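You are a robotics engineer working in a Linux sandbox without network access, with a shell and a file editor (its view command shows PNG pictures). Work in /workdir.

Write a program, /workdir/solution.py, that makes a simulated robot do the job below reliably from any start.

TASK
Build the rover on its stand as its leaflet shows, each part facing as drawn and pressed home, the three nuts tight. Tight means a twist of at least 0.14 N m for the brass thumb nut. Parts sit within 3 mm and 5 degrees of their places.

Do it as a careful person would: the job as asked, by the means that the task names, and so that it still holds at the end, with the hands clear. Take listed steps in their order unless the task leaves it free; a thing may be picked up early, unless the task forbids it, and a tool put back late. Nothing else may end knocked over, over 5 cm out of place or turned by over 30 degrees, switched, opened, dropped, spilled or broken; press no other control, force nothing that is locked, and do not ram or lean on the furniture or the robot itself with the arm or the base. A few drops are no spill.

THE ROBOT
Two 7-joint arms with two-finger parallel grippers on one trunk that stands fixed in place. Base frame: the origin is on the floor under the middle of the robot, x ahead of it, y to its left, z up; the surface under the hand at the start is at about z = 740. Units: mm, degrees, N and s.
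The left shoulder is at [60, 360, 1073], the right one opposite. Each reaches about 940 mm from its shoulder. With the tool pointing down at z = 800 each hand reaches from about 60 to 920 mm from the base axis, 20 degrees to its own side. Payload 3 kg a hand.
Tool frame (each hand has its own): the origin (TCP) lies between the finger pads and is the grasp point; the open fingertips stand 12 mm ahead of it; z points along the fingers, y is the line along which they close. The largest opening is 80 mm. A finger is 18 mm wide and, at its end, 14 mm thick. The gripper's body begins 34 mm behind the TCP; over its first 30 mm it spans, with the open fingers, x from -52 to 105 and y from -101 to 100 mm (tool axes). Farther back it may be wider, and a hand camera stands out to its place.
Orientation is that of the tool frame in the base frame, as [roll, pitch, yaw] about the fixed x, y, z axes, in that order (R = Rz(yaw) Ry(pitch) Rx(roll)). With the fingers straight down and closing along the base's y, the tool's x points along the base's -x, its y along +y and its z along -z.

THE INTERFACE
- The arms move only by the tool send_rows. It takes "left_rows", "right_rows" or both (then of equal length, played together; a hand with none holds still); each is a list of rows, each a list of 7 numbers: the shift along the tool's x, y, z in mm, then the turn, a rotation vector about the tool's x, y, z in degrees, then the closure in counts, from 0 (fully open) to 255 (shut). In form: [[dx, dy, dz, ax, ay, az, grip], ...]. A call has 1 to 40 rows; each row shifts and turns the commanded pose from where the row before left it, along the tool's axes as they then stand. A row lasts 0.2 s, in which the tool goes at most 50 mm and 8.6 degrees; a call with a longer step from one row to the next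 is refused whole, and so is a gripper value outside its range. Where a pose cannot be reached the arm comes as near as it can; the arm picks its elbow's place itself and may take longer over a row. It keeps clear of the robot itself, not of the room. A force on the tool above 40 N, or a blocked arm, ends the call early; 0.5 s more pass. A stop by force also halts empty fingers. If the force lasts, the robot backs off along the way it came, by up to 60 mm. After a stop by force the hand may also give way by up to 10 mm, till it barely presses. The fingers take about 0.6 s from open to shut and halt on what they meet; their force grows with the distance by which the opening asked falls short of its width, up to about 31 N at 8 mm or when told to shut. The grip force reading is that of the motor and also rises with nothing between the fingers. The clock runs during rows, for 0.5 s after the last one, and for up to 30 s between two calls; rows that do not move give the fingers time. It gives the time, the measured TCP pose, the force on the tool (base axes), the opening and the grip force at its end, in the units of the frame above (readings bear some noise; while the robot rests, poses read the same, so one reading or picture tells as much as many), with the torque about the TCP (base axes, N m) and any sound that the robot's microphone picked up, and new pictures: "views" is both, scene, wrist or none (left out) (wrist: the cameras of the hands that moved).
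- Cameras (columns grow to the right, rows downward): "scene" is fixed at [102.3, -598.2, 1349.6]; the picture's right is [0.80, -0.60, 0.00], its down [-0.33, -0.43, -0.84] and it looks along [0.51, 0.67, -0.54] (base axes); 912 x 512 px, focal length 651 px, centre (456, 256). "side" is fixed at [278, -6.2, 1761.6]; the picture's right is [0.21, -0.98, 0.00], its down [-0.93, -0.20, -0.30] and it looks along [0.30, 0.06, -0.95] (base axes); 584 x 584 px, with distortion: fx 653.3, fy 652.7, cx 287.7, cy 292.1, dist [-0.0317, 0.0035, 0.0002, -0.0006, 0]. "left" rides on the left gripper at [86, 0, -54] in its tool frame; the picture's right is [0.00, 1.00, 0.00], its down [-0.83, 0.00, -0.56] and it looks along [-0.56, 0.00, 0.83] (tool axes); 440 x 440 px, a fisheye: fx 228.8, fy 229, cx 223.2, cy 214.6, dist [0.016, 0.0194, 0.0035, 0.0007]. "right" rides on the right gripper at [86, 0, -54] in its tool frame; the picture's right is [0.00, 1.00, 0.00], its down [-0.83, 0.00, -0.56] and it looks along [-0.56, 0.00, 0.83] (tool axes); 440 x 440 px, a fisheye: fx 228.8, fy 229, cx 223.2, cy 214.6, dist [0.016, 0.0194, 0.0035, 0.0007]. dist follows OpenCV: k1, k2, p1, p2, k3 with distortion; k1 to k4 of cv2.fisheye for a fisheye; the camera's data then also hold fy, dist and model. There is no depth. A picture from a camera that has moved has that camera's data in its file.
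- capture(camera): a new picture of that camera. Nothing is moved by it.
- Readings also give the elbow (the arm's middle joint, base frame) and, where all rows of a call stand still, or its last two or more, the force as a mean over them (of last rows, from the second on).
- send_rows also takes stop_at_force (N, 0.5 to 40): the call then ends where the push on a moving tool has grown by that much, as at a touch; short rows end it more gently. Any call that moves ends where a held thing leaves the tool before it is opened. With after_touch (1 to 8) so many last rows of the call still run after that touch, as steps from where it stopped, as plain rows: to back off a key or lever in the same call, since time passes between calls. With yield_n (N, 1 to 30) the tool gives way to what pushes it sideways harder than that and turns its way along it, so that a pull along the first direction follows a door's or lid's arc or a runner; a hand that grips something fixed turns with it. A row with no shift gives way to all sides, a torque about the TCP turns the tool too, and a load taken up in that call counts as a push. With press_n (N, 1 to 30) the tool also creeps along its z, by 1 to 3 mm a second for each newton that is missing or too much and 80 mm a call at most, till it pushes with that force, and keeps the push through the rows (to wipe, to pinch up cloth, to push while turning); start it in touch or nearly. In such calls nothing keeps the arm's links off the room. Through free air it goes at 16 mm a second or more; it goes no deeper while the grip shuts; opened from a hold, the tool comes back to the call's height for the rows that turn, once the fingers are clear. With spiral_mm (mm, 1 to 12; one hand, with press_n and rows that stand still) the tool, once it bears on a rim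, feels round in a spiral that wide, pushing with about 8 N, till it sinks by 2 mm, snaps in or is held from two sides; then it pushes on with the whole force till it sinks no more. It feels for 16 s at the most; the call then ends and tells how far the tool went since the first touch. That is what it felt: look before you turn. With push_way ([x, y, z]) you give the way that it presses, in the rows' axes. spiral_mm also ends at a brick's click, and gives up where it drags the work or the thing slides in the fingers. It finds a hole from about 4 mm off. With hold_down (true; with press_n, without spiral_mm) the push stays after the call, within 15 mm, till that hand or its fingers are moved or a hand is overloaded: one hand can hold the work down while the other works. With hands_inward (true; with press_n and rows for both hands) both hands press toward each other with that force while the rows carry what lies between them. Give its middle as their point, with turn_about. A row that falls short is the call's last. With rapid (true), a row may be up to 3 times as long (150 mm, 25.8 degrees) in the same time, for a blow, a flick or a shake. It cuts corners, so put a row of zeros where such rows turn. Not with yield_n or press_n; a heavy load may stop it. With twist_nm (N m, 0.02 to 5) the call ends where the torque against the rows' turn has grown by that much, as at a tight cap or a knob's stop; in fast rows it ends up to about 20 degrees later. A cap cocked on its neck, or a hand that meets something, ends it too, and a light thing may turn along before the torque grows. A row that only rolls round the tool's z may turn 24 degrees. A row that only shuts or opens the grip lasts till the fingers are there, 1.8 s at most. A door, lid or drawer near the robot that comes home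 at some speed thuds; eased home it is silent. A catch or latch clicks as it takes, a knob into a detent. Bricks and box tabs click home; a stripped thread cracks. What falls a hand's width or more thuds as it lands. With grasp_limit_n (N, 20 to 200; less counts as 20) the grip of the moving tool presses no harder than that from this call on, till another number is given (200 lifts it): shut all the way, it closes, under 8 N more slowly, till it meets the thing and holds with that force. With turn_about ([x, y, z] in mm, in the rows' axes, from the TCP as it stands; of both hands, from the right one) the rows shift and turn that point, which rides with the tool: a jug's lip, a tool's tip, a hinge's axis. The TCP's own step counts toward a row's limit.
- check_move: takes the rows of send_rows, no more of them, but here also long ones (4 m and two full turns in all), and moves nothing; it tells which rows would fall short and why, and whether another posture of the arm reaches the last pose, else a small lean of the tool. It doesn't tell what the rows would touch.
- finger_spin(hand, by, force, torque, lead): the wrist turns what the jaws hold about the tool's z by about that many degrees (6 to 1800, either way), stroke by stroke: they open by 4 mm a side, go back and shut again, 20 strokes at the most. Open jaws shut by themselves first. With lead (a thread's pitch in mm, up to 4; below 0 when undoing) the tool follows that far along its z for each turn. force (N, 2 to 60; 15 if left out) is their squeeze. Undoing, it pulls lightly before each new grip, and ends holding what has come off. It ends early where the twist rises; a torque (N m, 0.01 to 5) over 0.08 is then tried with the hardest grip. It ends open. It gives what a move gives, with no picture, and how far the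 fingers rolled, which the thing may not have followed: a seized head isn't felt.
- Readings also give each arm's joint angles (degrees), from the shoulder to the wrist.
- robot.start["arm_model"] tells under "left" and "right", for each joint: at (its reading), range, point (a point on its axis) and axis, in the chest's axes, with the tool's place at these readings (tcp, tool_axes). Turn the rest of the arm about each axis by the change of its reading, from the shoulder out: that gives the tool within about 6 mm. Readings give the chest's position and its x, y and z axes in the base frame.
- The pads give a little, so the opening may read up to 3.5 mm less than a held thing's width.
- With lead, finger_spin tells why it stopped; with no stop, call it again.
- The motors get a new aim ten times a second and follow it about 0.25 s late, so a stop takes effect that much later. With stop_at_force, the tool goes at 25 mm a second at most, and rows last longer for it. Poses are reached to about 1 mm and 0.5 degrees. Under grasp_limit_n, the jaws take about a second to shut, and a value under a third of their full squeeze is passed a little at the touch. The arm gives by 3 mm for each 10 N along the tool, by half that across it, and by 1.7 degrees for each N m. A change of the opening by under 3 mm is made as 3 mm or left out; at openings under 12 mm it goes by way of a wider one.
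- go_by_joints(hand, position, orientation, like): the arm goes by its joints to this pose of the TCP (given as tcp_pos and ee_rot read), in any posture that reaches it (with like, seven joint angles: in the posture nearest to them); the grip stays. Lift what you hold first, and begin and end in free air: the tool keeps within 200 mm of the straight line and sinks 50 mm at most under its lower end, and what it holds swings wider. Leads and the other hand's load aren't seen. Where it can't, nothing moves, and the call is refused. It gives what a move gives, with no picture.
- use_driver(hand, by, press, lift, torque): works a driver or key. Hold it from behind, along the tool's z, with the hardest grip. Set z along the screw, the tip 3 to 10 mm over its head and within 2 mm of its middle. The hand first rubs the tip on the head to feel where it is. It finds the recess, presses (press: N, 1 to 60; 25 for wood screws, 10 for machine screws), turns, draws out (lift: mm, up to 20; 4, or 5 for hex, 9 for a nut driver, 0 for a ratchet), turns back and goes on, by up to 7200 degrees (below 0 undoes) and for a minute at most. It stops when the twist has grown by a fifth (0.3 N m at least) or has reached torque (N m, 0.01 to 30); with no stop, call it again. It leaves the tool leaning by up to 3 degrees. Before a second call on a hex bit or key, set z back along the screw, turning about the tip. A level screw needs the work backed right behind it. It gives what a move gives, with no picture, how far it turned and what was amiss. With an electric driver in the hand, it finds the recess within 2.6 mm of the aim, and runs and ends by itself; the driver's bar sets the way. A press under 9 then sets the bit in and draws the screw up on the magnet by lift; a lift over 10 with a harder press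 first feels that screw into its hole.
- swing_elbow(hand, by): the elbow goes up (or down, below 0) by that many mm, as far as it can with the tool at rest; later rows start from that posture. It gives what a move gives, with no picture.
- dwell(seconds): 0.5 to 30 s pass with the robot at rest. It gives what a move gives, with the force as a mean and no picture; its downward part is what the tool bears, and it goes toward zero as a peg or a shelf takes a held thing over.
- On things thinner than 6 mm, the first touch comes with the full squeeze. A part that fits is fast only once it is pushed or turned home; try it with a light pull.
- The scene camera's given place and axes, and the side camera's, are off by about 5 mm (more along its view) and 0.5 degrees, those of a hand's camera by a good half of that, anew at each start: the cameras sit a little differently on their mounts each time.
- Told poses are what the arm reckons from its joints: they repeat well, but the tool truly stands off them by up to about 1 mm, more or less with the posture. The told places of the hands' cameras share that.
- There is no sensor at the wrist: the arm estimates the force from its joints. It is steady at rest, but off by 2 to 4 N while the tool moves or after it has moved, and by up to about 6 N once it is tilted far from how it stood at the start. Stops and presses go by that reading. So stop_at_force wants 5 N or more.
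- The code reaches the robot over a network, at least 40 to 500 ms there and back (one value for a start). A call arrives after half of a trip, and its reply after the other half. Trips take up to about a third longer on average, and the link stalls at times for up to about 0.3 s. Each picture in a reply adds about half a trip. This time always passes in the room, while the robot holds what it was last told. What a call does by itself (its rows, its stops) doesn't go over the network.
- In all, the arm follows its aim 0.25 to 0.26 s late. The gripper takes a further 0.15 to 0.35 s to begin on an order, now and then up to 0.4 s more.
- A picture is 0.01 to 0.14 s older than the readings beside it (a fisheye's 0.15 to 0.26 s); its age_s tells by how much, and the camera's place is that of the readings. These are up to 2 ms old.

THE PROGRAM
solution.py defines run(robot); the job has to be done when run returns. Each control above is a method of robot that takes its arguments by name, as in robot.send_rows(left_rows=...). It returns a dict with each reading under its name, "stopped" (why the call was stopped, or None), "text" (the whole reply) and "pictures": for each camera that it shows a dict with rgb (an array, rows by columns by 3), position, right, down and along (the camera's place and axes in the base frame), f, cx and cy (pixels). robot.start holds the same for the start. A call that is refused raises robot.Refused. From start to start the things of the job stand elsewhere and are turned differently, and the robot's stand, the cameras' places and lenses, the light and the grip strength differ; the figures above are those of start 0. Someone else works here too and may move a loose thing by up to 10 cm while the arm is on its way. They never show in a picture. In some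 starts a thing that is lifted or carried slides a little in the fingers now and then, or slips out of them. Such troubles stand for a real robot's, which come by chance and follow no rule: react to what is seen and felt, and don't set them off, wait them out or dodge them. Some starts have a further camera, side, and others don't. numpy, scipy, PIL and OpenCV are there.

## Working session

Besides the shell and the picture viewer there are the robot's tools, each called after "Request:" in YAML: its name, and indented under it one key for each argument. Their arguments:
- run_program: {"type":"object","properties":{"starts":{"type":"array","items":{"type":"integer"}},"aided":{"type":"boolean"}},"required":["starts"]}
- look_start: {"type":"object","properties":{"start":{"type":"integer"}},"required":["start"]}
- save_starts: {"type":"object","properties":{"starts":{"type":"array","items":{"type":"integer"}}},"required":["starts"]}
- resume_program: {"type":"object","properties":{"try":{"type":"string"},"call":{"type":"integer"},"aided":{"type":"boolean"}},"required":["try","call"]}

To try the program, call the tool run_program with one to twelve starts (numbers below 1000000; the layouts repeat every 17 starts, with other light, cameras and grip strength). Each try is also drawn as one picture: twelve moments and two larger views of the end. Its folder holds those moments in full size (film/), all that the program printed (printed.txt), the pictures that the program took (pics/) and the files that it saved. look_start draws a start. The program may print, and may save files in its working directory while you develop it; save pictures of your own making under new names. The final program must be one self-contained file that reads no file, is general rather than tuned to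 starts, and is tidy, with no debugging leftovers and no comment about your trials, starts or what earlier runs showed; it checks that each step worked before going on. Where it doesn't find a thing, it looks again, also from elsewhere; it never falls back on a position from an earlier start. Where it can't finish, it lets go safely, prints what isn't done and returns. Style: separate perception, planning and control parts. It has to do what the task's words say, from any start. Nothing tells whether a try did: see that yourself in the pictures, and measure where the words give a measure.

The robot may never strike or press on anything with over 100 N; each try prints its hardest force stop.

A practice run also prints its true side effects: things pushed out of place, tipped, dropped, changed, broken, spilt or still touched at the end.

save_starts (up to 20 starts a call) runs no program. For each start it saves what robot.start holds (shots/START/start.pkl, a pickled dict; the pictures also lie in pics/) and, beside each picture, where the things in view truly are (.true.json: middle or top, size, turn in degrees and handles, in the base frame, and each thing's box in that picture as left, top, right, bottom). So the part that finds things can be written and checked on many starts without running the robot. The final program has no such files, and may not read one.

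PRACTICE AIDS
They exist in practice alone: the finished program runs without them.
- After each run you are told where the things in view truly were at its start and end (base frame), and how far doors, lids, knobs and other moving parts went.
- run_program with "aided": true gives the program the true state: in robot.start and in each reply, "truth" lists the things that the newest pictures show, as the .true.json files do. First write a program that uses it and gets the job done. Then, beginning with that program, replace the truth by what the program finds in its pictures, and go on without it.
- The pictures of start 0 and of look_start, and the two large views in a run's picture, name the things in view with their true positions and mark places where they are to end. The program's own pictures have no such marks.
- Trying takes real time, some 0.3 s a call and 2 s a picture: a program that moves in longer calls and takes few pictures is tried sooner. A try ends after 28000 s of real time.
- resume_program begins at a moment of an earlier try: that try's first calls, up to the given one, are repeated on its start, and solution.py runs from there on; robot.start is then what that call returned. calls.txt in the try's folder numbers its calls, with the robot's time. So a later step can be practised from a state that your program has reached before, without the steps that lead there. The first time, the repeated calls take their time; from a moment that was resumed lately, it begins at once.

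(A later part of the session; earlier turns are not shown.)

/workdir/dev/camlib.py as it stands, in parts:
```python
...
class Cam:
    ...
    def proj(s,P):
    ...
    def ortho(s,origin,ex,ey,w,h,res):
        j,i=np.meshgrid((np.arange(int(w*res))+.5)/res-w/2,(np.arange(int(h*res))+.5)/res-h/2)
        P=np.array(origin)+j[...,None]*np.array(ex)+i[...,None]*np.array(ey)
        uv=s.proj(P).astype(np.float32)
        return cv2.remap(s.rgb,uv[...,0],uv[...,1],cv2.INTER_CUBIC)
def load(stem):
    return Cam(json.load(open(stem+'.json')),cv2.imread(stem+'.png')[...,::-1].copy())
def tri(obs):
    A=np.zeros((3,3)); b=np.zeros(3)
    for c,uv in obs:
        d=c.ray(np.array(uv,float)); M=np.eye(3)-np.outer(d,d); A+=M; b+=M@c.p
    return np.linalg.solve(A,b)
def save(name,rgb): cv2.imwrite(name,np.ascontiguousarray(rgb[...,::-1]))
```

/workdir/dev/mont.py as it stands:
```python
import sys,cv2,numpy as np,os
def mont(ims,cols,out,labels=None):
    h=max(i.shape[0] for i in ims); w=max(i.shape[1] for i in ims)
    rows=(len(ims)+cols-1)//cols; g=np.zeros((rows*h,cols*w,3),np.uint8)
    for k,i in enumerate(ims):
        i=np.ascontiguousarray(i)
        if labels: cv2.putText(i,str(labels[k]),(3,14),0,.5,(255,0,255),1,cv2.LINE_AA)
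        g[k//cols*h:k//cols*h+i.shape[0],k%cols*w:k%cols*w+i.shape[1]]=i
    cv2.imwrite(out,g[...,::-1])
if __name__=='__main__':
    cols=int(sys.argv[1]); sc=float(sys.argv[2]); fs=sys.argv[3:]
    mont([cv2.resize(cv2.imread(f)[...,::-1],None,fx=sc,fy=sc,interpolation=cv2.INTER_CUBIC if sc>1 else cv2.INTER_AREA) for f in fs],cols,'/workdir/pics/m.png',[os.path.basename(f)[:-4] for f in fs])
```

View /workdir/pics/m.png

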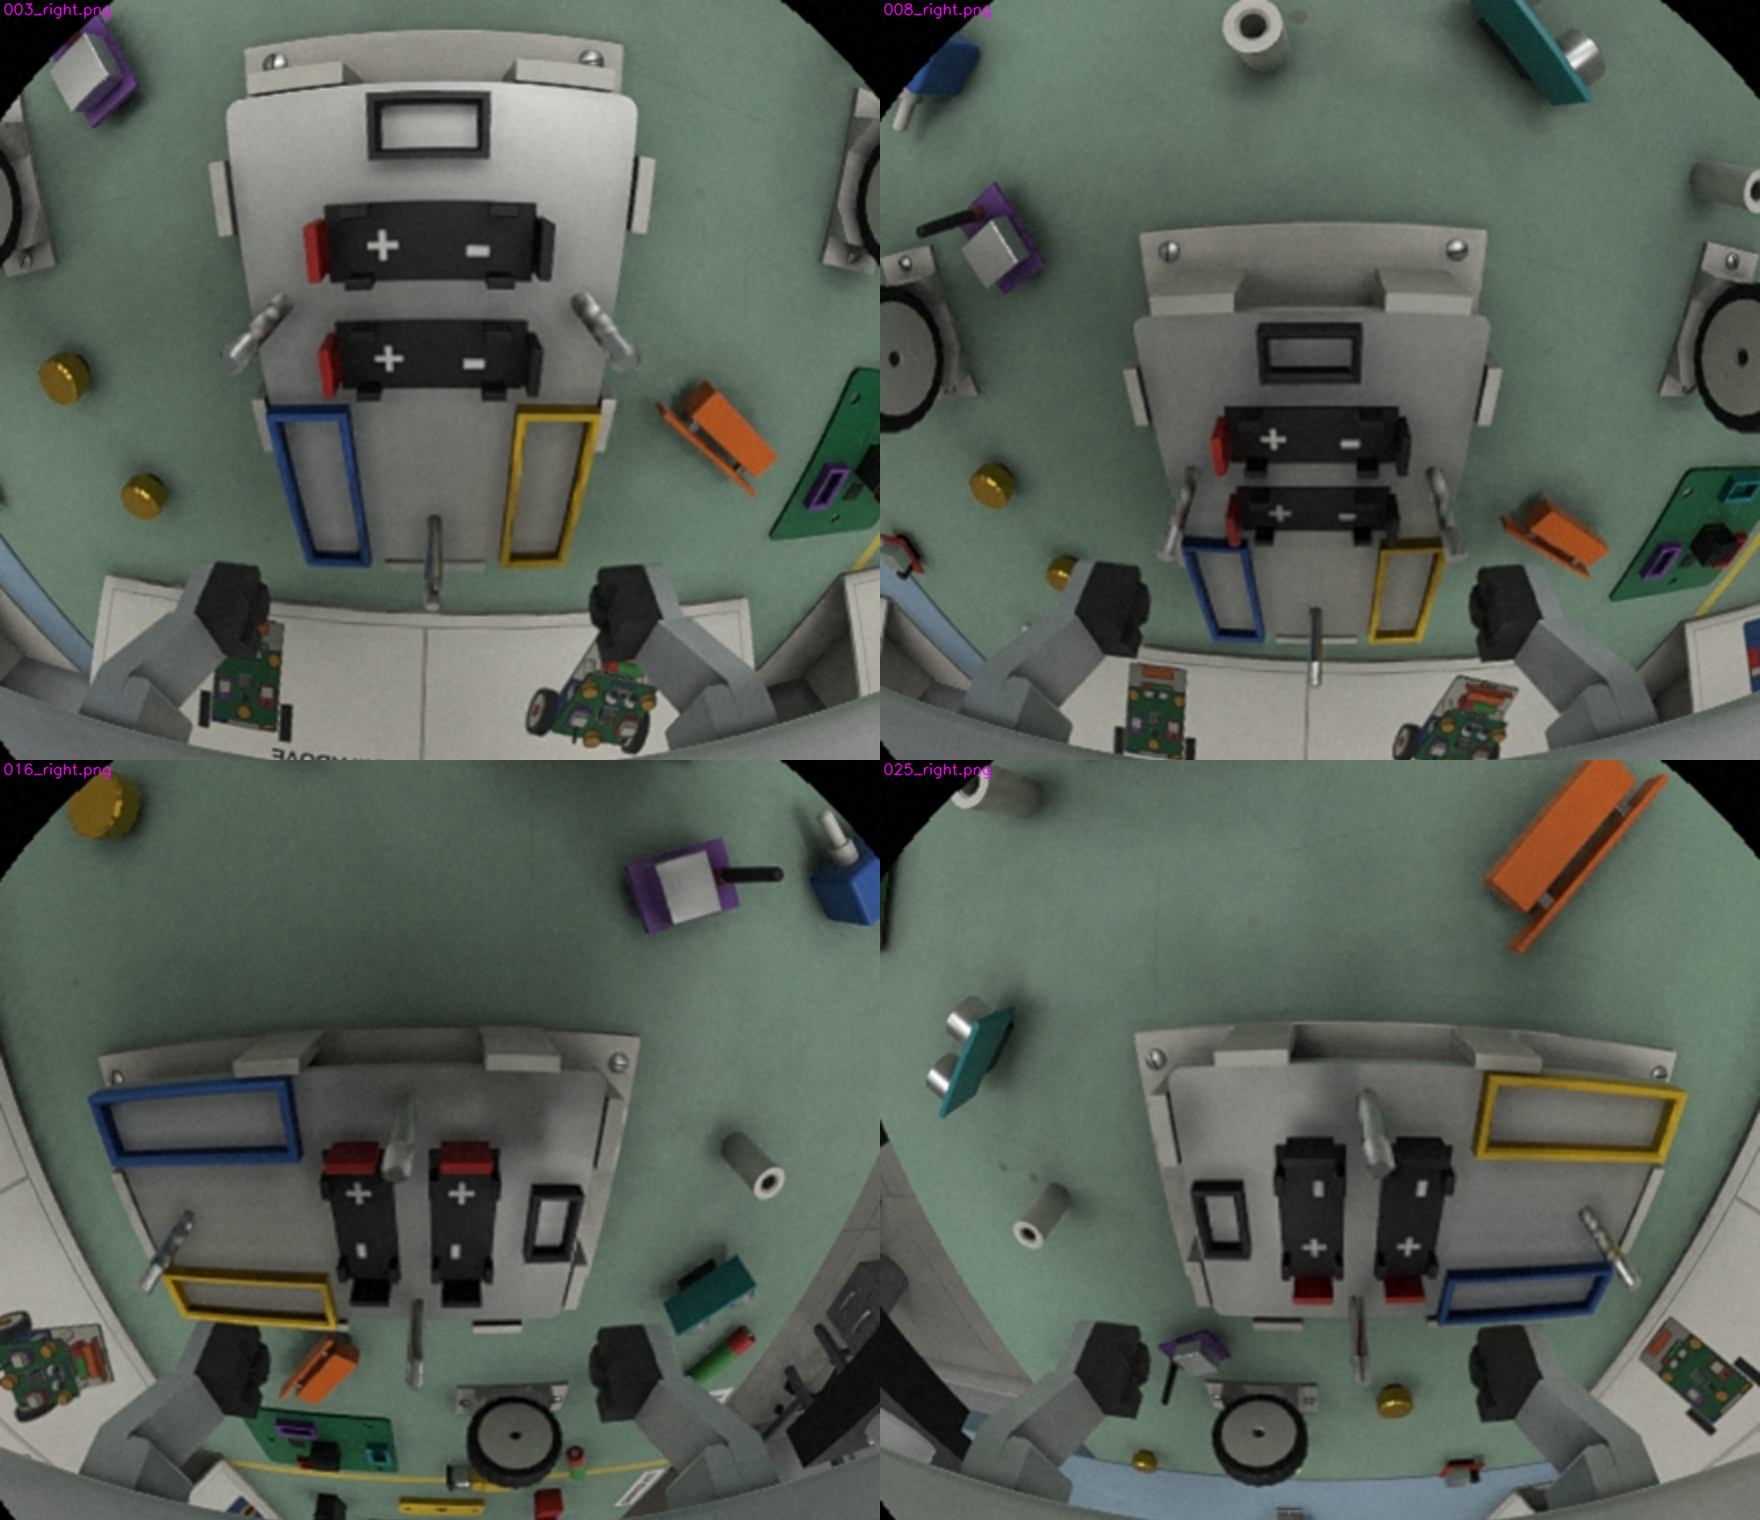

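```bash
cd /workdir
ls -la --time-style=full-iso runs/004_start0/solution.py runs/004_start0/film.png runs/004_start0/pics | sed -n '1,8p;$p'; ls runs/004_start0/pics | tail -8; ls runs/004_start0; python3 - <<'E'
import json,glob
print({tuple(t['foot_top_z']) for f in glob.glob('shots/*/pics/*.true.json') for t in json.load(open(f))['things']})
E
cd dev; python3 - <<'E'
from camlib import *; from mont import mont; import glob
fs=sorted(glob.glob('../runs/004_start0/pics/0*.png'))[4:]
C={f.split('/')[-1][:3]:load(f[:-4]) for f in fs}
def view(c,P,size,res=8):
    P=np.array(P,float); a=P-c.p; a/=np.linalg.norm(a)
    ex=np.cross(a,[0,0,1.]) if abs(a[2])<.98 else np.array([0,-1.,0]); ex/=np.linalg.norm(ex); ey=np.cross(a,ex)
    return c.ortho(P,ex,ey,size,size,res)
ims=[];L=[]
for P,sz,ks in [((493,-108,751),90,'033 035 038 040 045 020'),((574,-77,755),60,'043 045 048 035 016 033'),((757,-258,750),60,'063 066 068 061 058 073'),((518,91,754),60,'092 094 097 099 075 078')]:
    for k in ks.split():
        ims.append((view(C[k],P,sz,300/sz)*1.3).clip(0,255).astype(np.uint8)); L.append(k)
mont(ims,6,'../pics/m.png',L)
E
```

```text
-rw-r--r-- 1 agent agent 1416950 1970-01-01 00:00:00.000000000 +0000 runs/004_start0/film.png
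-rw-r--r-- 1 agent agent    1613 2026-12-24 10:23:14.678436667 +0000 runs/004_start0/solution.py

runs/004_start0/pics:
total 16372
drwxr-xr-x 2 agent agent   4096 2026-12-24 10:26:49.005893856 +0000 .
drwxr-xr-x 4 agent agent   4096 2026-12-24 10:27:01.856232430 +0000 ..
-rw-r--r-- 1 agent agent    264 1970-01-01 00:00:00.000000000 +0000 000_left.json
-rw-r--r-- 1 agent agent 258325 1970-01-01 00:00:00.000000000 +0000 138_left.png
131_left.json
131_left.png
133_left.json
133_left.png
135_left.json
135_left.png
138_left.json
138_left.png
calls.txt
film
film.png
pics
printed.txt
solution.py
{(740.0, 756.0), (740.0, 769.0), (742.0, 800.0), (740.0, 762.0), (740.0, 768.0), (738.0, 756.0), (740.0, 761.0), (740.0, 780.0)}
```

View /workdir/pics/m.png

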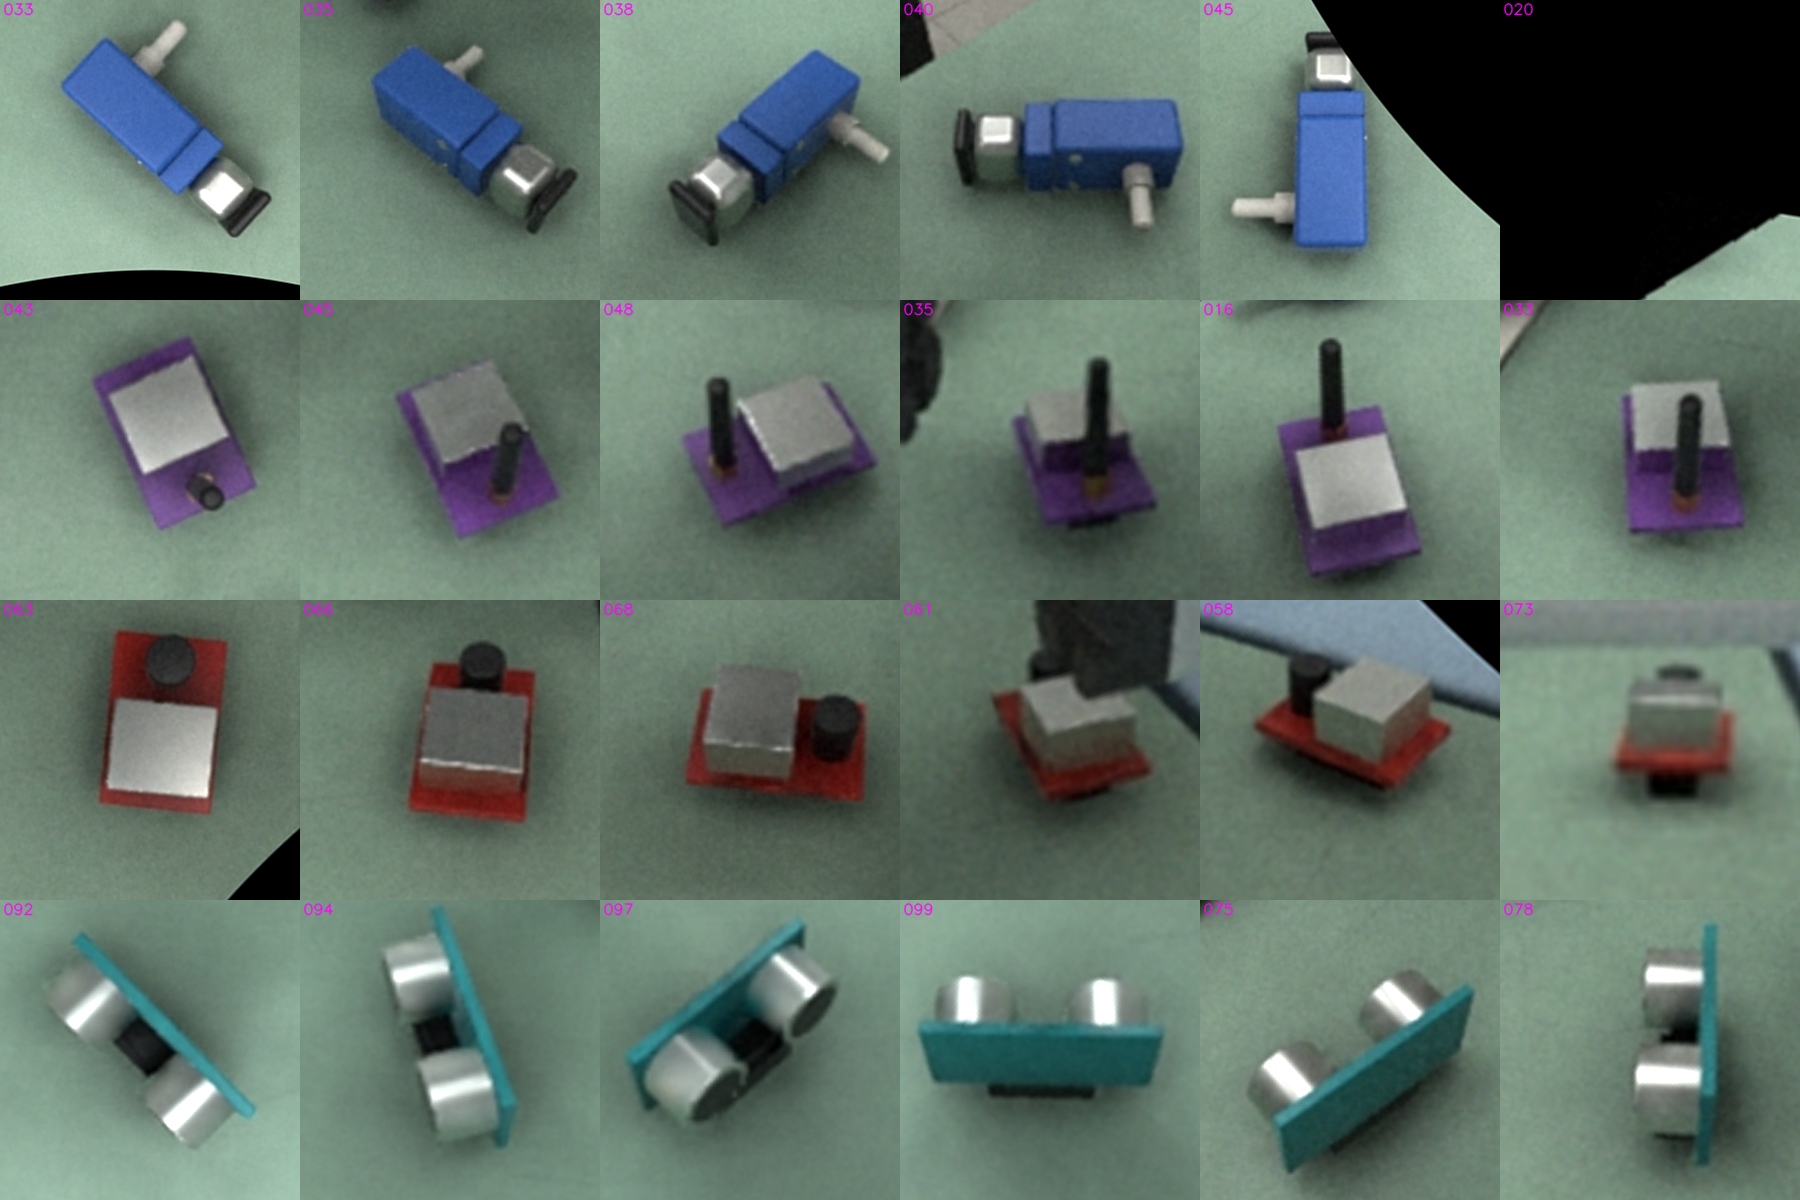

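```bash
cd /workdir/dev; cat >> camlib.py <<'E'
def view(c,P,size,res=8):
    P=np.array(P,float); a=P-c.p; a/=np.linalg.norm(a)
    ex=np.cross(a,[0,0,1.]) if abs(a[2])<.98 else np.array([0,-1.,0]); ex/=np.linalg.norm(ex); ey=np.cross(a,ex)
    return c.ortho(P,ex,ey,size,size,res)
def loadrun(name):
    import glob
    out={}
    for f in sorted(glob.glob('/workdir/runs/'+name+'*/pics/*.png')):
        k,cam=f.split('/')[-1][:-4].split('_')
        if cam in('left','right'):
            c=load(f[:-4]); c.hand=cam; out[k if k not in out else k+'r']=c
    return out
E
python3 - <<'E'
from camlib import *; from mont import mont; import glob
C=loadrun('004_')
print([(k,c.p.round().tolist()) for k,c in C.items() if k>'099'])
ims=[];L=[]
def best(P,n,dmax=260):
    P=np.array(P,float); out=[]
    for k,c in C.items():
        uv=c.proj(P); d=np.linalg.norm(P-c.p)
        if 30<uv[0]<410 and 30<uv[1]<340 and np.hypot(*(uv-220))<215: out.append((d,k))
    out.sort(); sel=[]
    for d,k in out:
        a=(P-C[k].p)/d
        if all(a@b<np.cos(np.radians(20)) for b,_ in sel): sel.append((a,k))
    return [k for _,k in sel[:n]]
for P,sz in [((697,152,750),80),((739,272,748),140),((606,-135,768),100),((475,159,747),64),((491,-251,748),40)]:
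    ks=best(P,6); 
    if P[0]==606: ks='050 053 056 040 061 035'.split()
    if P[0]==491: ks='071 073 038 035'.split()
    for k in ks:
        ims.append((view(C[k],P,sz,300/sz)*1.3).clip(0,255).astype(np.uint8)); L.append(k)
for k in('075','078'): ims.append(view(C[k],(525,17,754),50,6)); L.append(k)
mont(ims,6,'../pics/m.png',L)
E
```

```text
[('102', [476.0, 160.0, 861.0]), ('104', [421.0, 158.0, 860.0]), ('107', [500.0, 259.0, 861.0]), ('109', [480.0, 302.0, 850.0]), ('111', [613.0, 308.0, 860.0]), ('114', [613.0, 370.0, 861.0]), ('116', [614.0, 240.0, 880.0]), ('119', [689.0, 244.0, 880.0]), ('121', [689.0, 244.0, 880.0]), ('123', [659.0, 272.0, 880.0]), ('126', [739.0, 351.0, 870.0]), ('128', [739.0, 191.0, 871.0]), ('131', [689.0, 166.0, 880.0]), ('133', [630.0, 165.0, 880.0]), ('135', [690.0, 230.0, 880.0]), ('138', [691.0, 101.0, 881.0])]
```

View /workdir/pics/m.png

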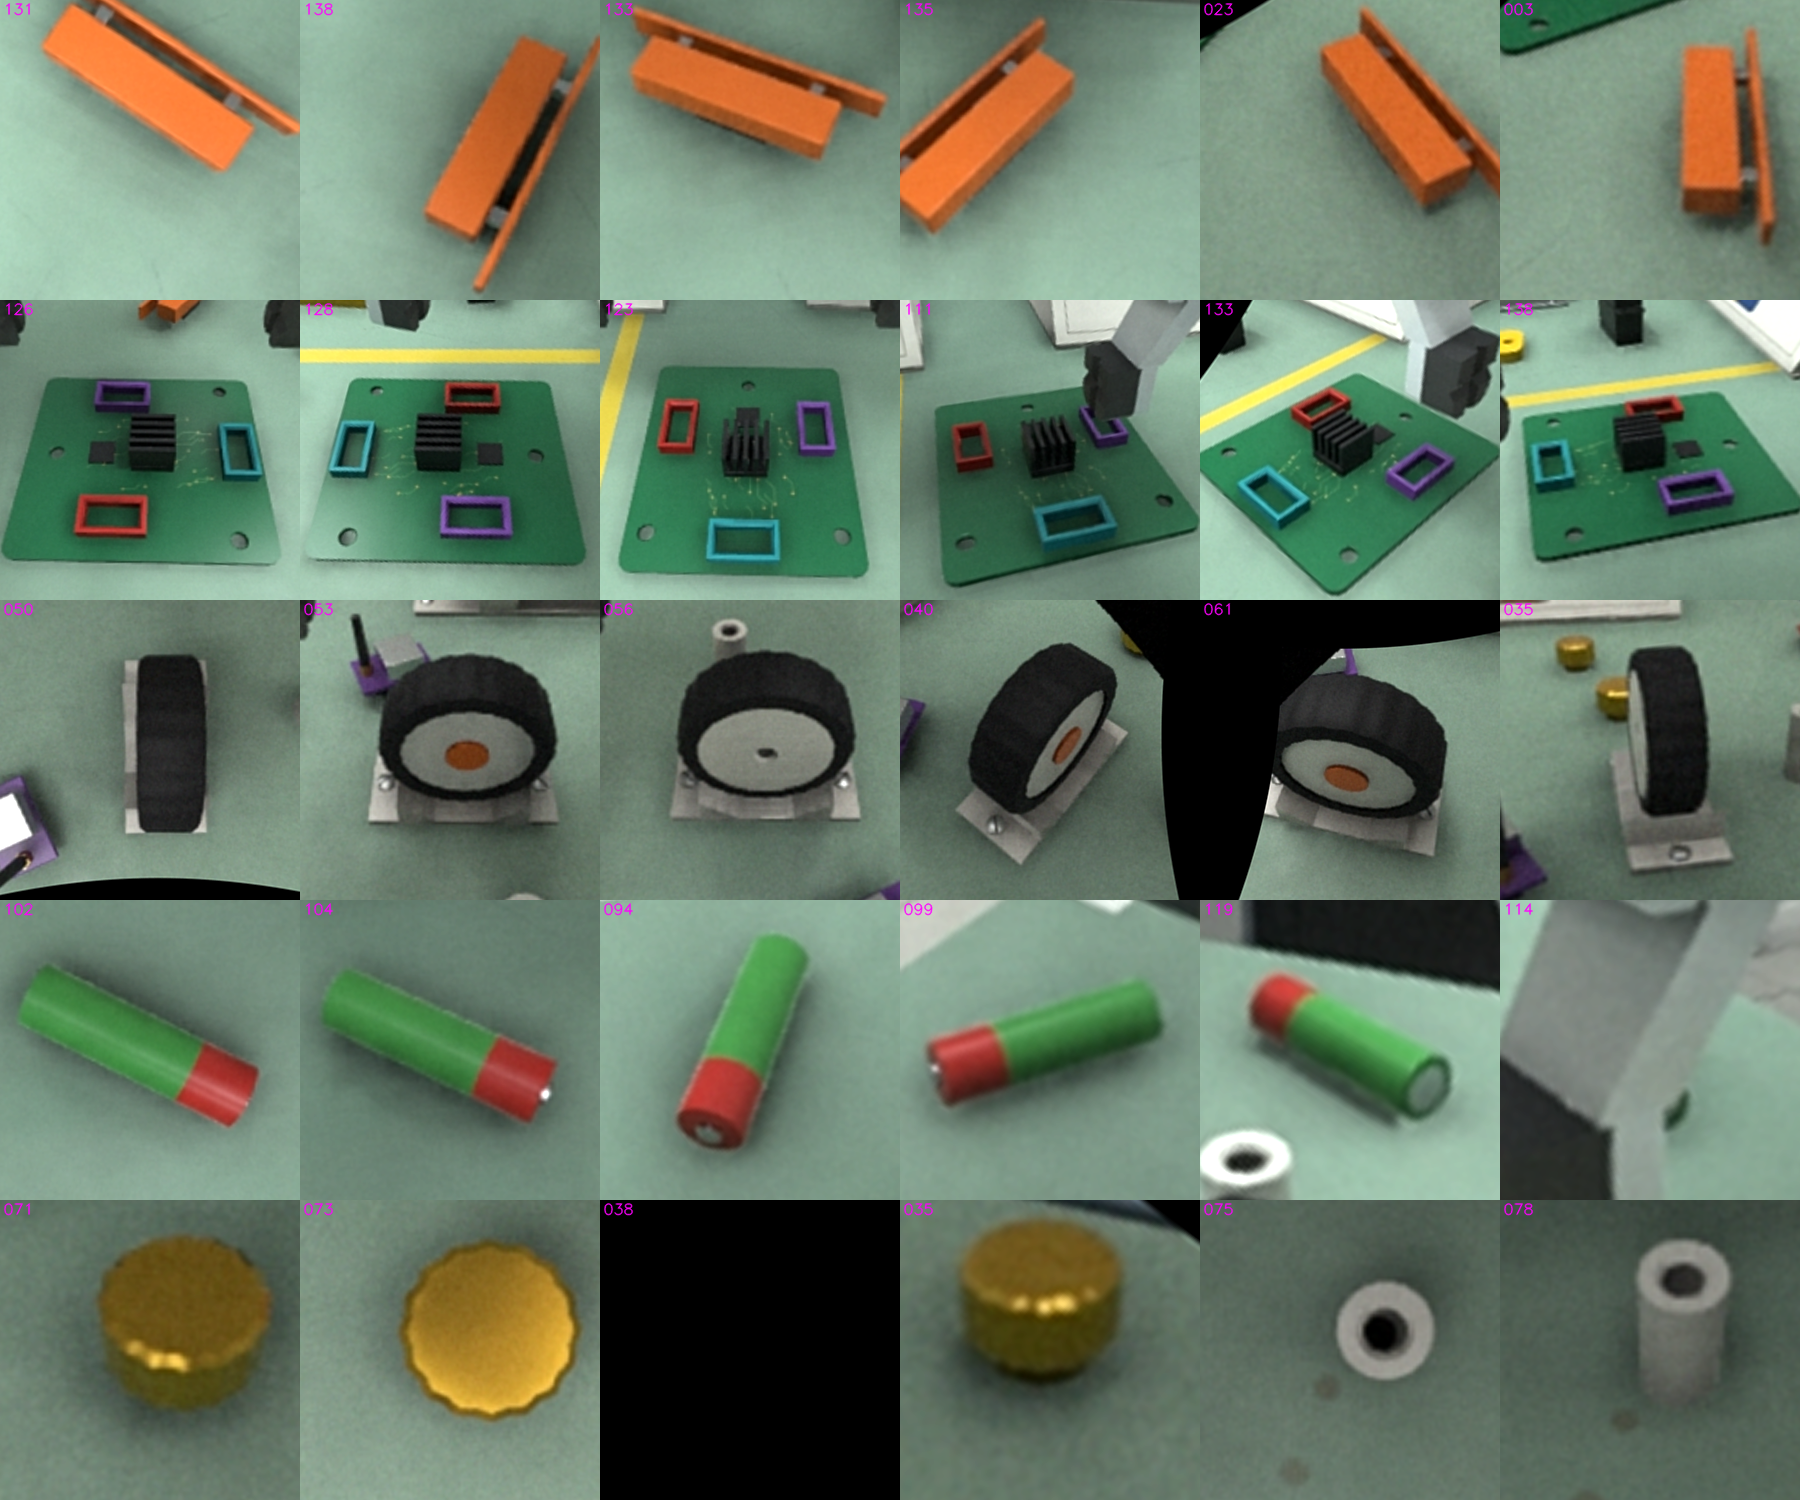

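```bash
cd /workdir/dev; cat > ba0.py <<'E'
from camlib import *; from mont import mont
from scipy.optimize import least_squares
from scipy.spatial.transform import Rotation as Rot
import copy
C=loadrun('004_')
O={'003':((0,0),dict(bfo=(266,406),bfi=(350,405),bri=(371,567),bro=(305,567),yfi=(515,405),yfo=(602,406),yro=(568,567),yri=(501,567),s1=(366,92),s2=(490,92),s3=(489,157),s4=(367,158),pf=(383,245),pr=(389,358),mf=(478,250),mr=(474,364),tr=(232,360),tl=(627,357),tb=(433,603),c1=(246,47),c2=(623,45))),
'008':((880,0),dict(bfo=(1181,538),bfi=(1249,538),bri=(1264,641),bro=(1213,641),yfi=(1380,539),yfo=(1445,540),yro=(1422,642),yri=(1368,641),s1=(1257,323),s2=(1362,323),s3=(1360,381),s4=(1259,381),pf=(1273,439),pr=(1280,513),mf=(1350,443),mr=(1347,516),tr=(1168,553),tl=(1456,552),tb=(1315,681),c1=(1140,234),c2=(1487,232))),
'016':((0,760),dict(bfo=(290,1076),bfi=(301,1160),bri=(114,1167),bro=(89,1095),yfi=(334,1277),yfo=(338,1327),yro=(183,1315),yri=(162,1269),pf=(461,1193),pr=(358,1193),mf=(455,1252),mr=(361,1251),tr=(397,1172),tl=(416,1383),tb=(146,1285),c1=(640,1038))),
'025':((880,760),dict(yfo=(1487,1074),yfi=(1477,1158),yri=(1663,1162),yro=(1686,1092),bfi=(1444,1270),bfo=(1438,1324),bro=(1593,1313),bri=(1613,1264),pf=(1314,1247),pr=(1408,1246),mf=(1318,1189),mr=(1421,1188),tl=(1381,1167),tr=(1359,1378),tb=(1634,1281),c2=(1135,1033)))}
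names=sorted({n for _,d in O.values() for n in d})
obs=[(k,n,(np.array(uv)-np.array(o)+.5)/2-.5) for k,(o,d) in O.items() for n,uv in d.items()]
def corr(c,x):
    c=copy.copy(c); c.p=c.p+c.R@x[:3]; c.R=c.R@Rot.from_rotvec(x[3:6],degrees=True).as_matrix(); return c
P0=np.array([tri([(C[k],uv) for k,m,uv in obs if m==n]) for n in names])
def res(x):
    P=x[6:].reshape(-1,3); cc={k:corr(C[k],x) for k in O}
    return np.concatenate([cc[k].proj(P[names.index(n)])-uv for k,n,uv in obs]+[x[:3]/6,x[3:6]/.6])
r=least_squares(res,np.r_[np.zeros(6),P0.ravel()],loss='soft_l1')
print(r.x[:6].round(2),np.sqrt(np.mean(r.fun**2)))
for n,p in zip(names,r.x[6:].reshape(-1,3)): print(n,p.round(1),end='; ')
np.save('cal0.npy',r.x[:6])
ims=[]
for k,z in(('003',765),('020',765)):
    im=corr(C[k],r.x).ortho([670,30,z],[0,-1,0],[-1,0,0],140,210,6)
    for t in range(-100,101,10):
        cv2.line(im,(0,630-t*6),(12,630-t*6),(255,0,0)); cv2.putText(im,str(670+t),(14,634-t*6),0,.4,(255,0,0))
        cv2.line(im,(420-t*6,1260),(420-t*6,1248),(255,0,0)); cv2.putText(im,str(t),(410-t*6,1244),0,.4,(255,0,0))
    ims.append(im)
mont(ims,2,'../pics/m.png')
E
python3 ba0.py
```

```text
[ 3.05 -2.74  2.22  0.21  0.61 -0.83] 0.8938627209218606
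bfi [689.7   6.2 769.6]; bfo [689.9 -21.  771.3]; bri [761.4   7.  772.5]; bro [761.6 -19.9 773.5]; c1 [582.1 -27.  742.2]; c2 [580.   84.6 741.3]; mf [642.9  42.  770.3]; mr [675.2  42.5 770.1]; pf [641.9  17.9 769.9]; pr [674.   18.5 769.9]; s1 [603.5  14.9 771.7]; s2 [603.3  43.3 770.7]; s3 [619.2  43.4 774.2]; s4 [619.6  15.3 774.9]; tb [739.4  31.7 803.6]; tl [655.7  71.3 804.7]; tr [657.8 -10.8 804.2]; yfi [687.8  55.1 771. ]; yfo [687.4  81.4 772.1]; yri [760.1  56.8 772.7]; yro [759.2  83.  773.9]; 
```

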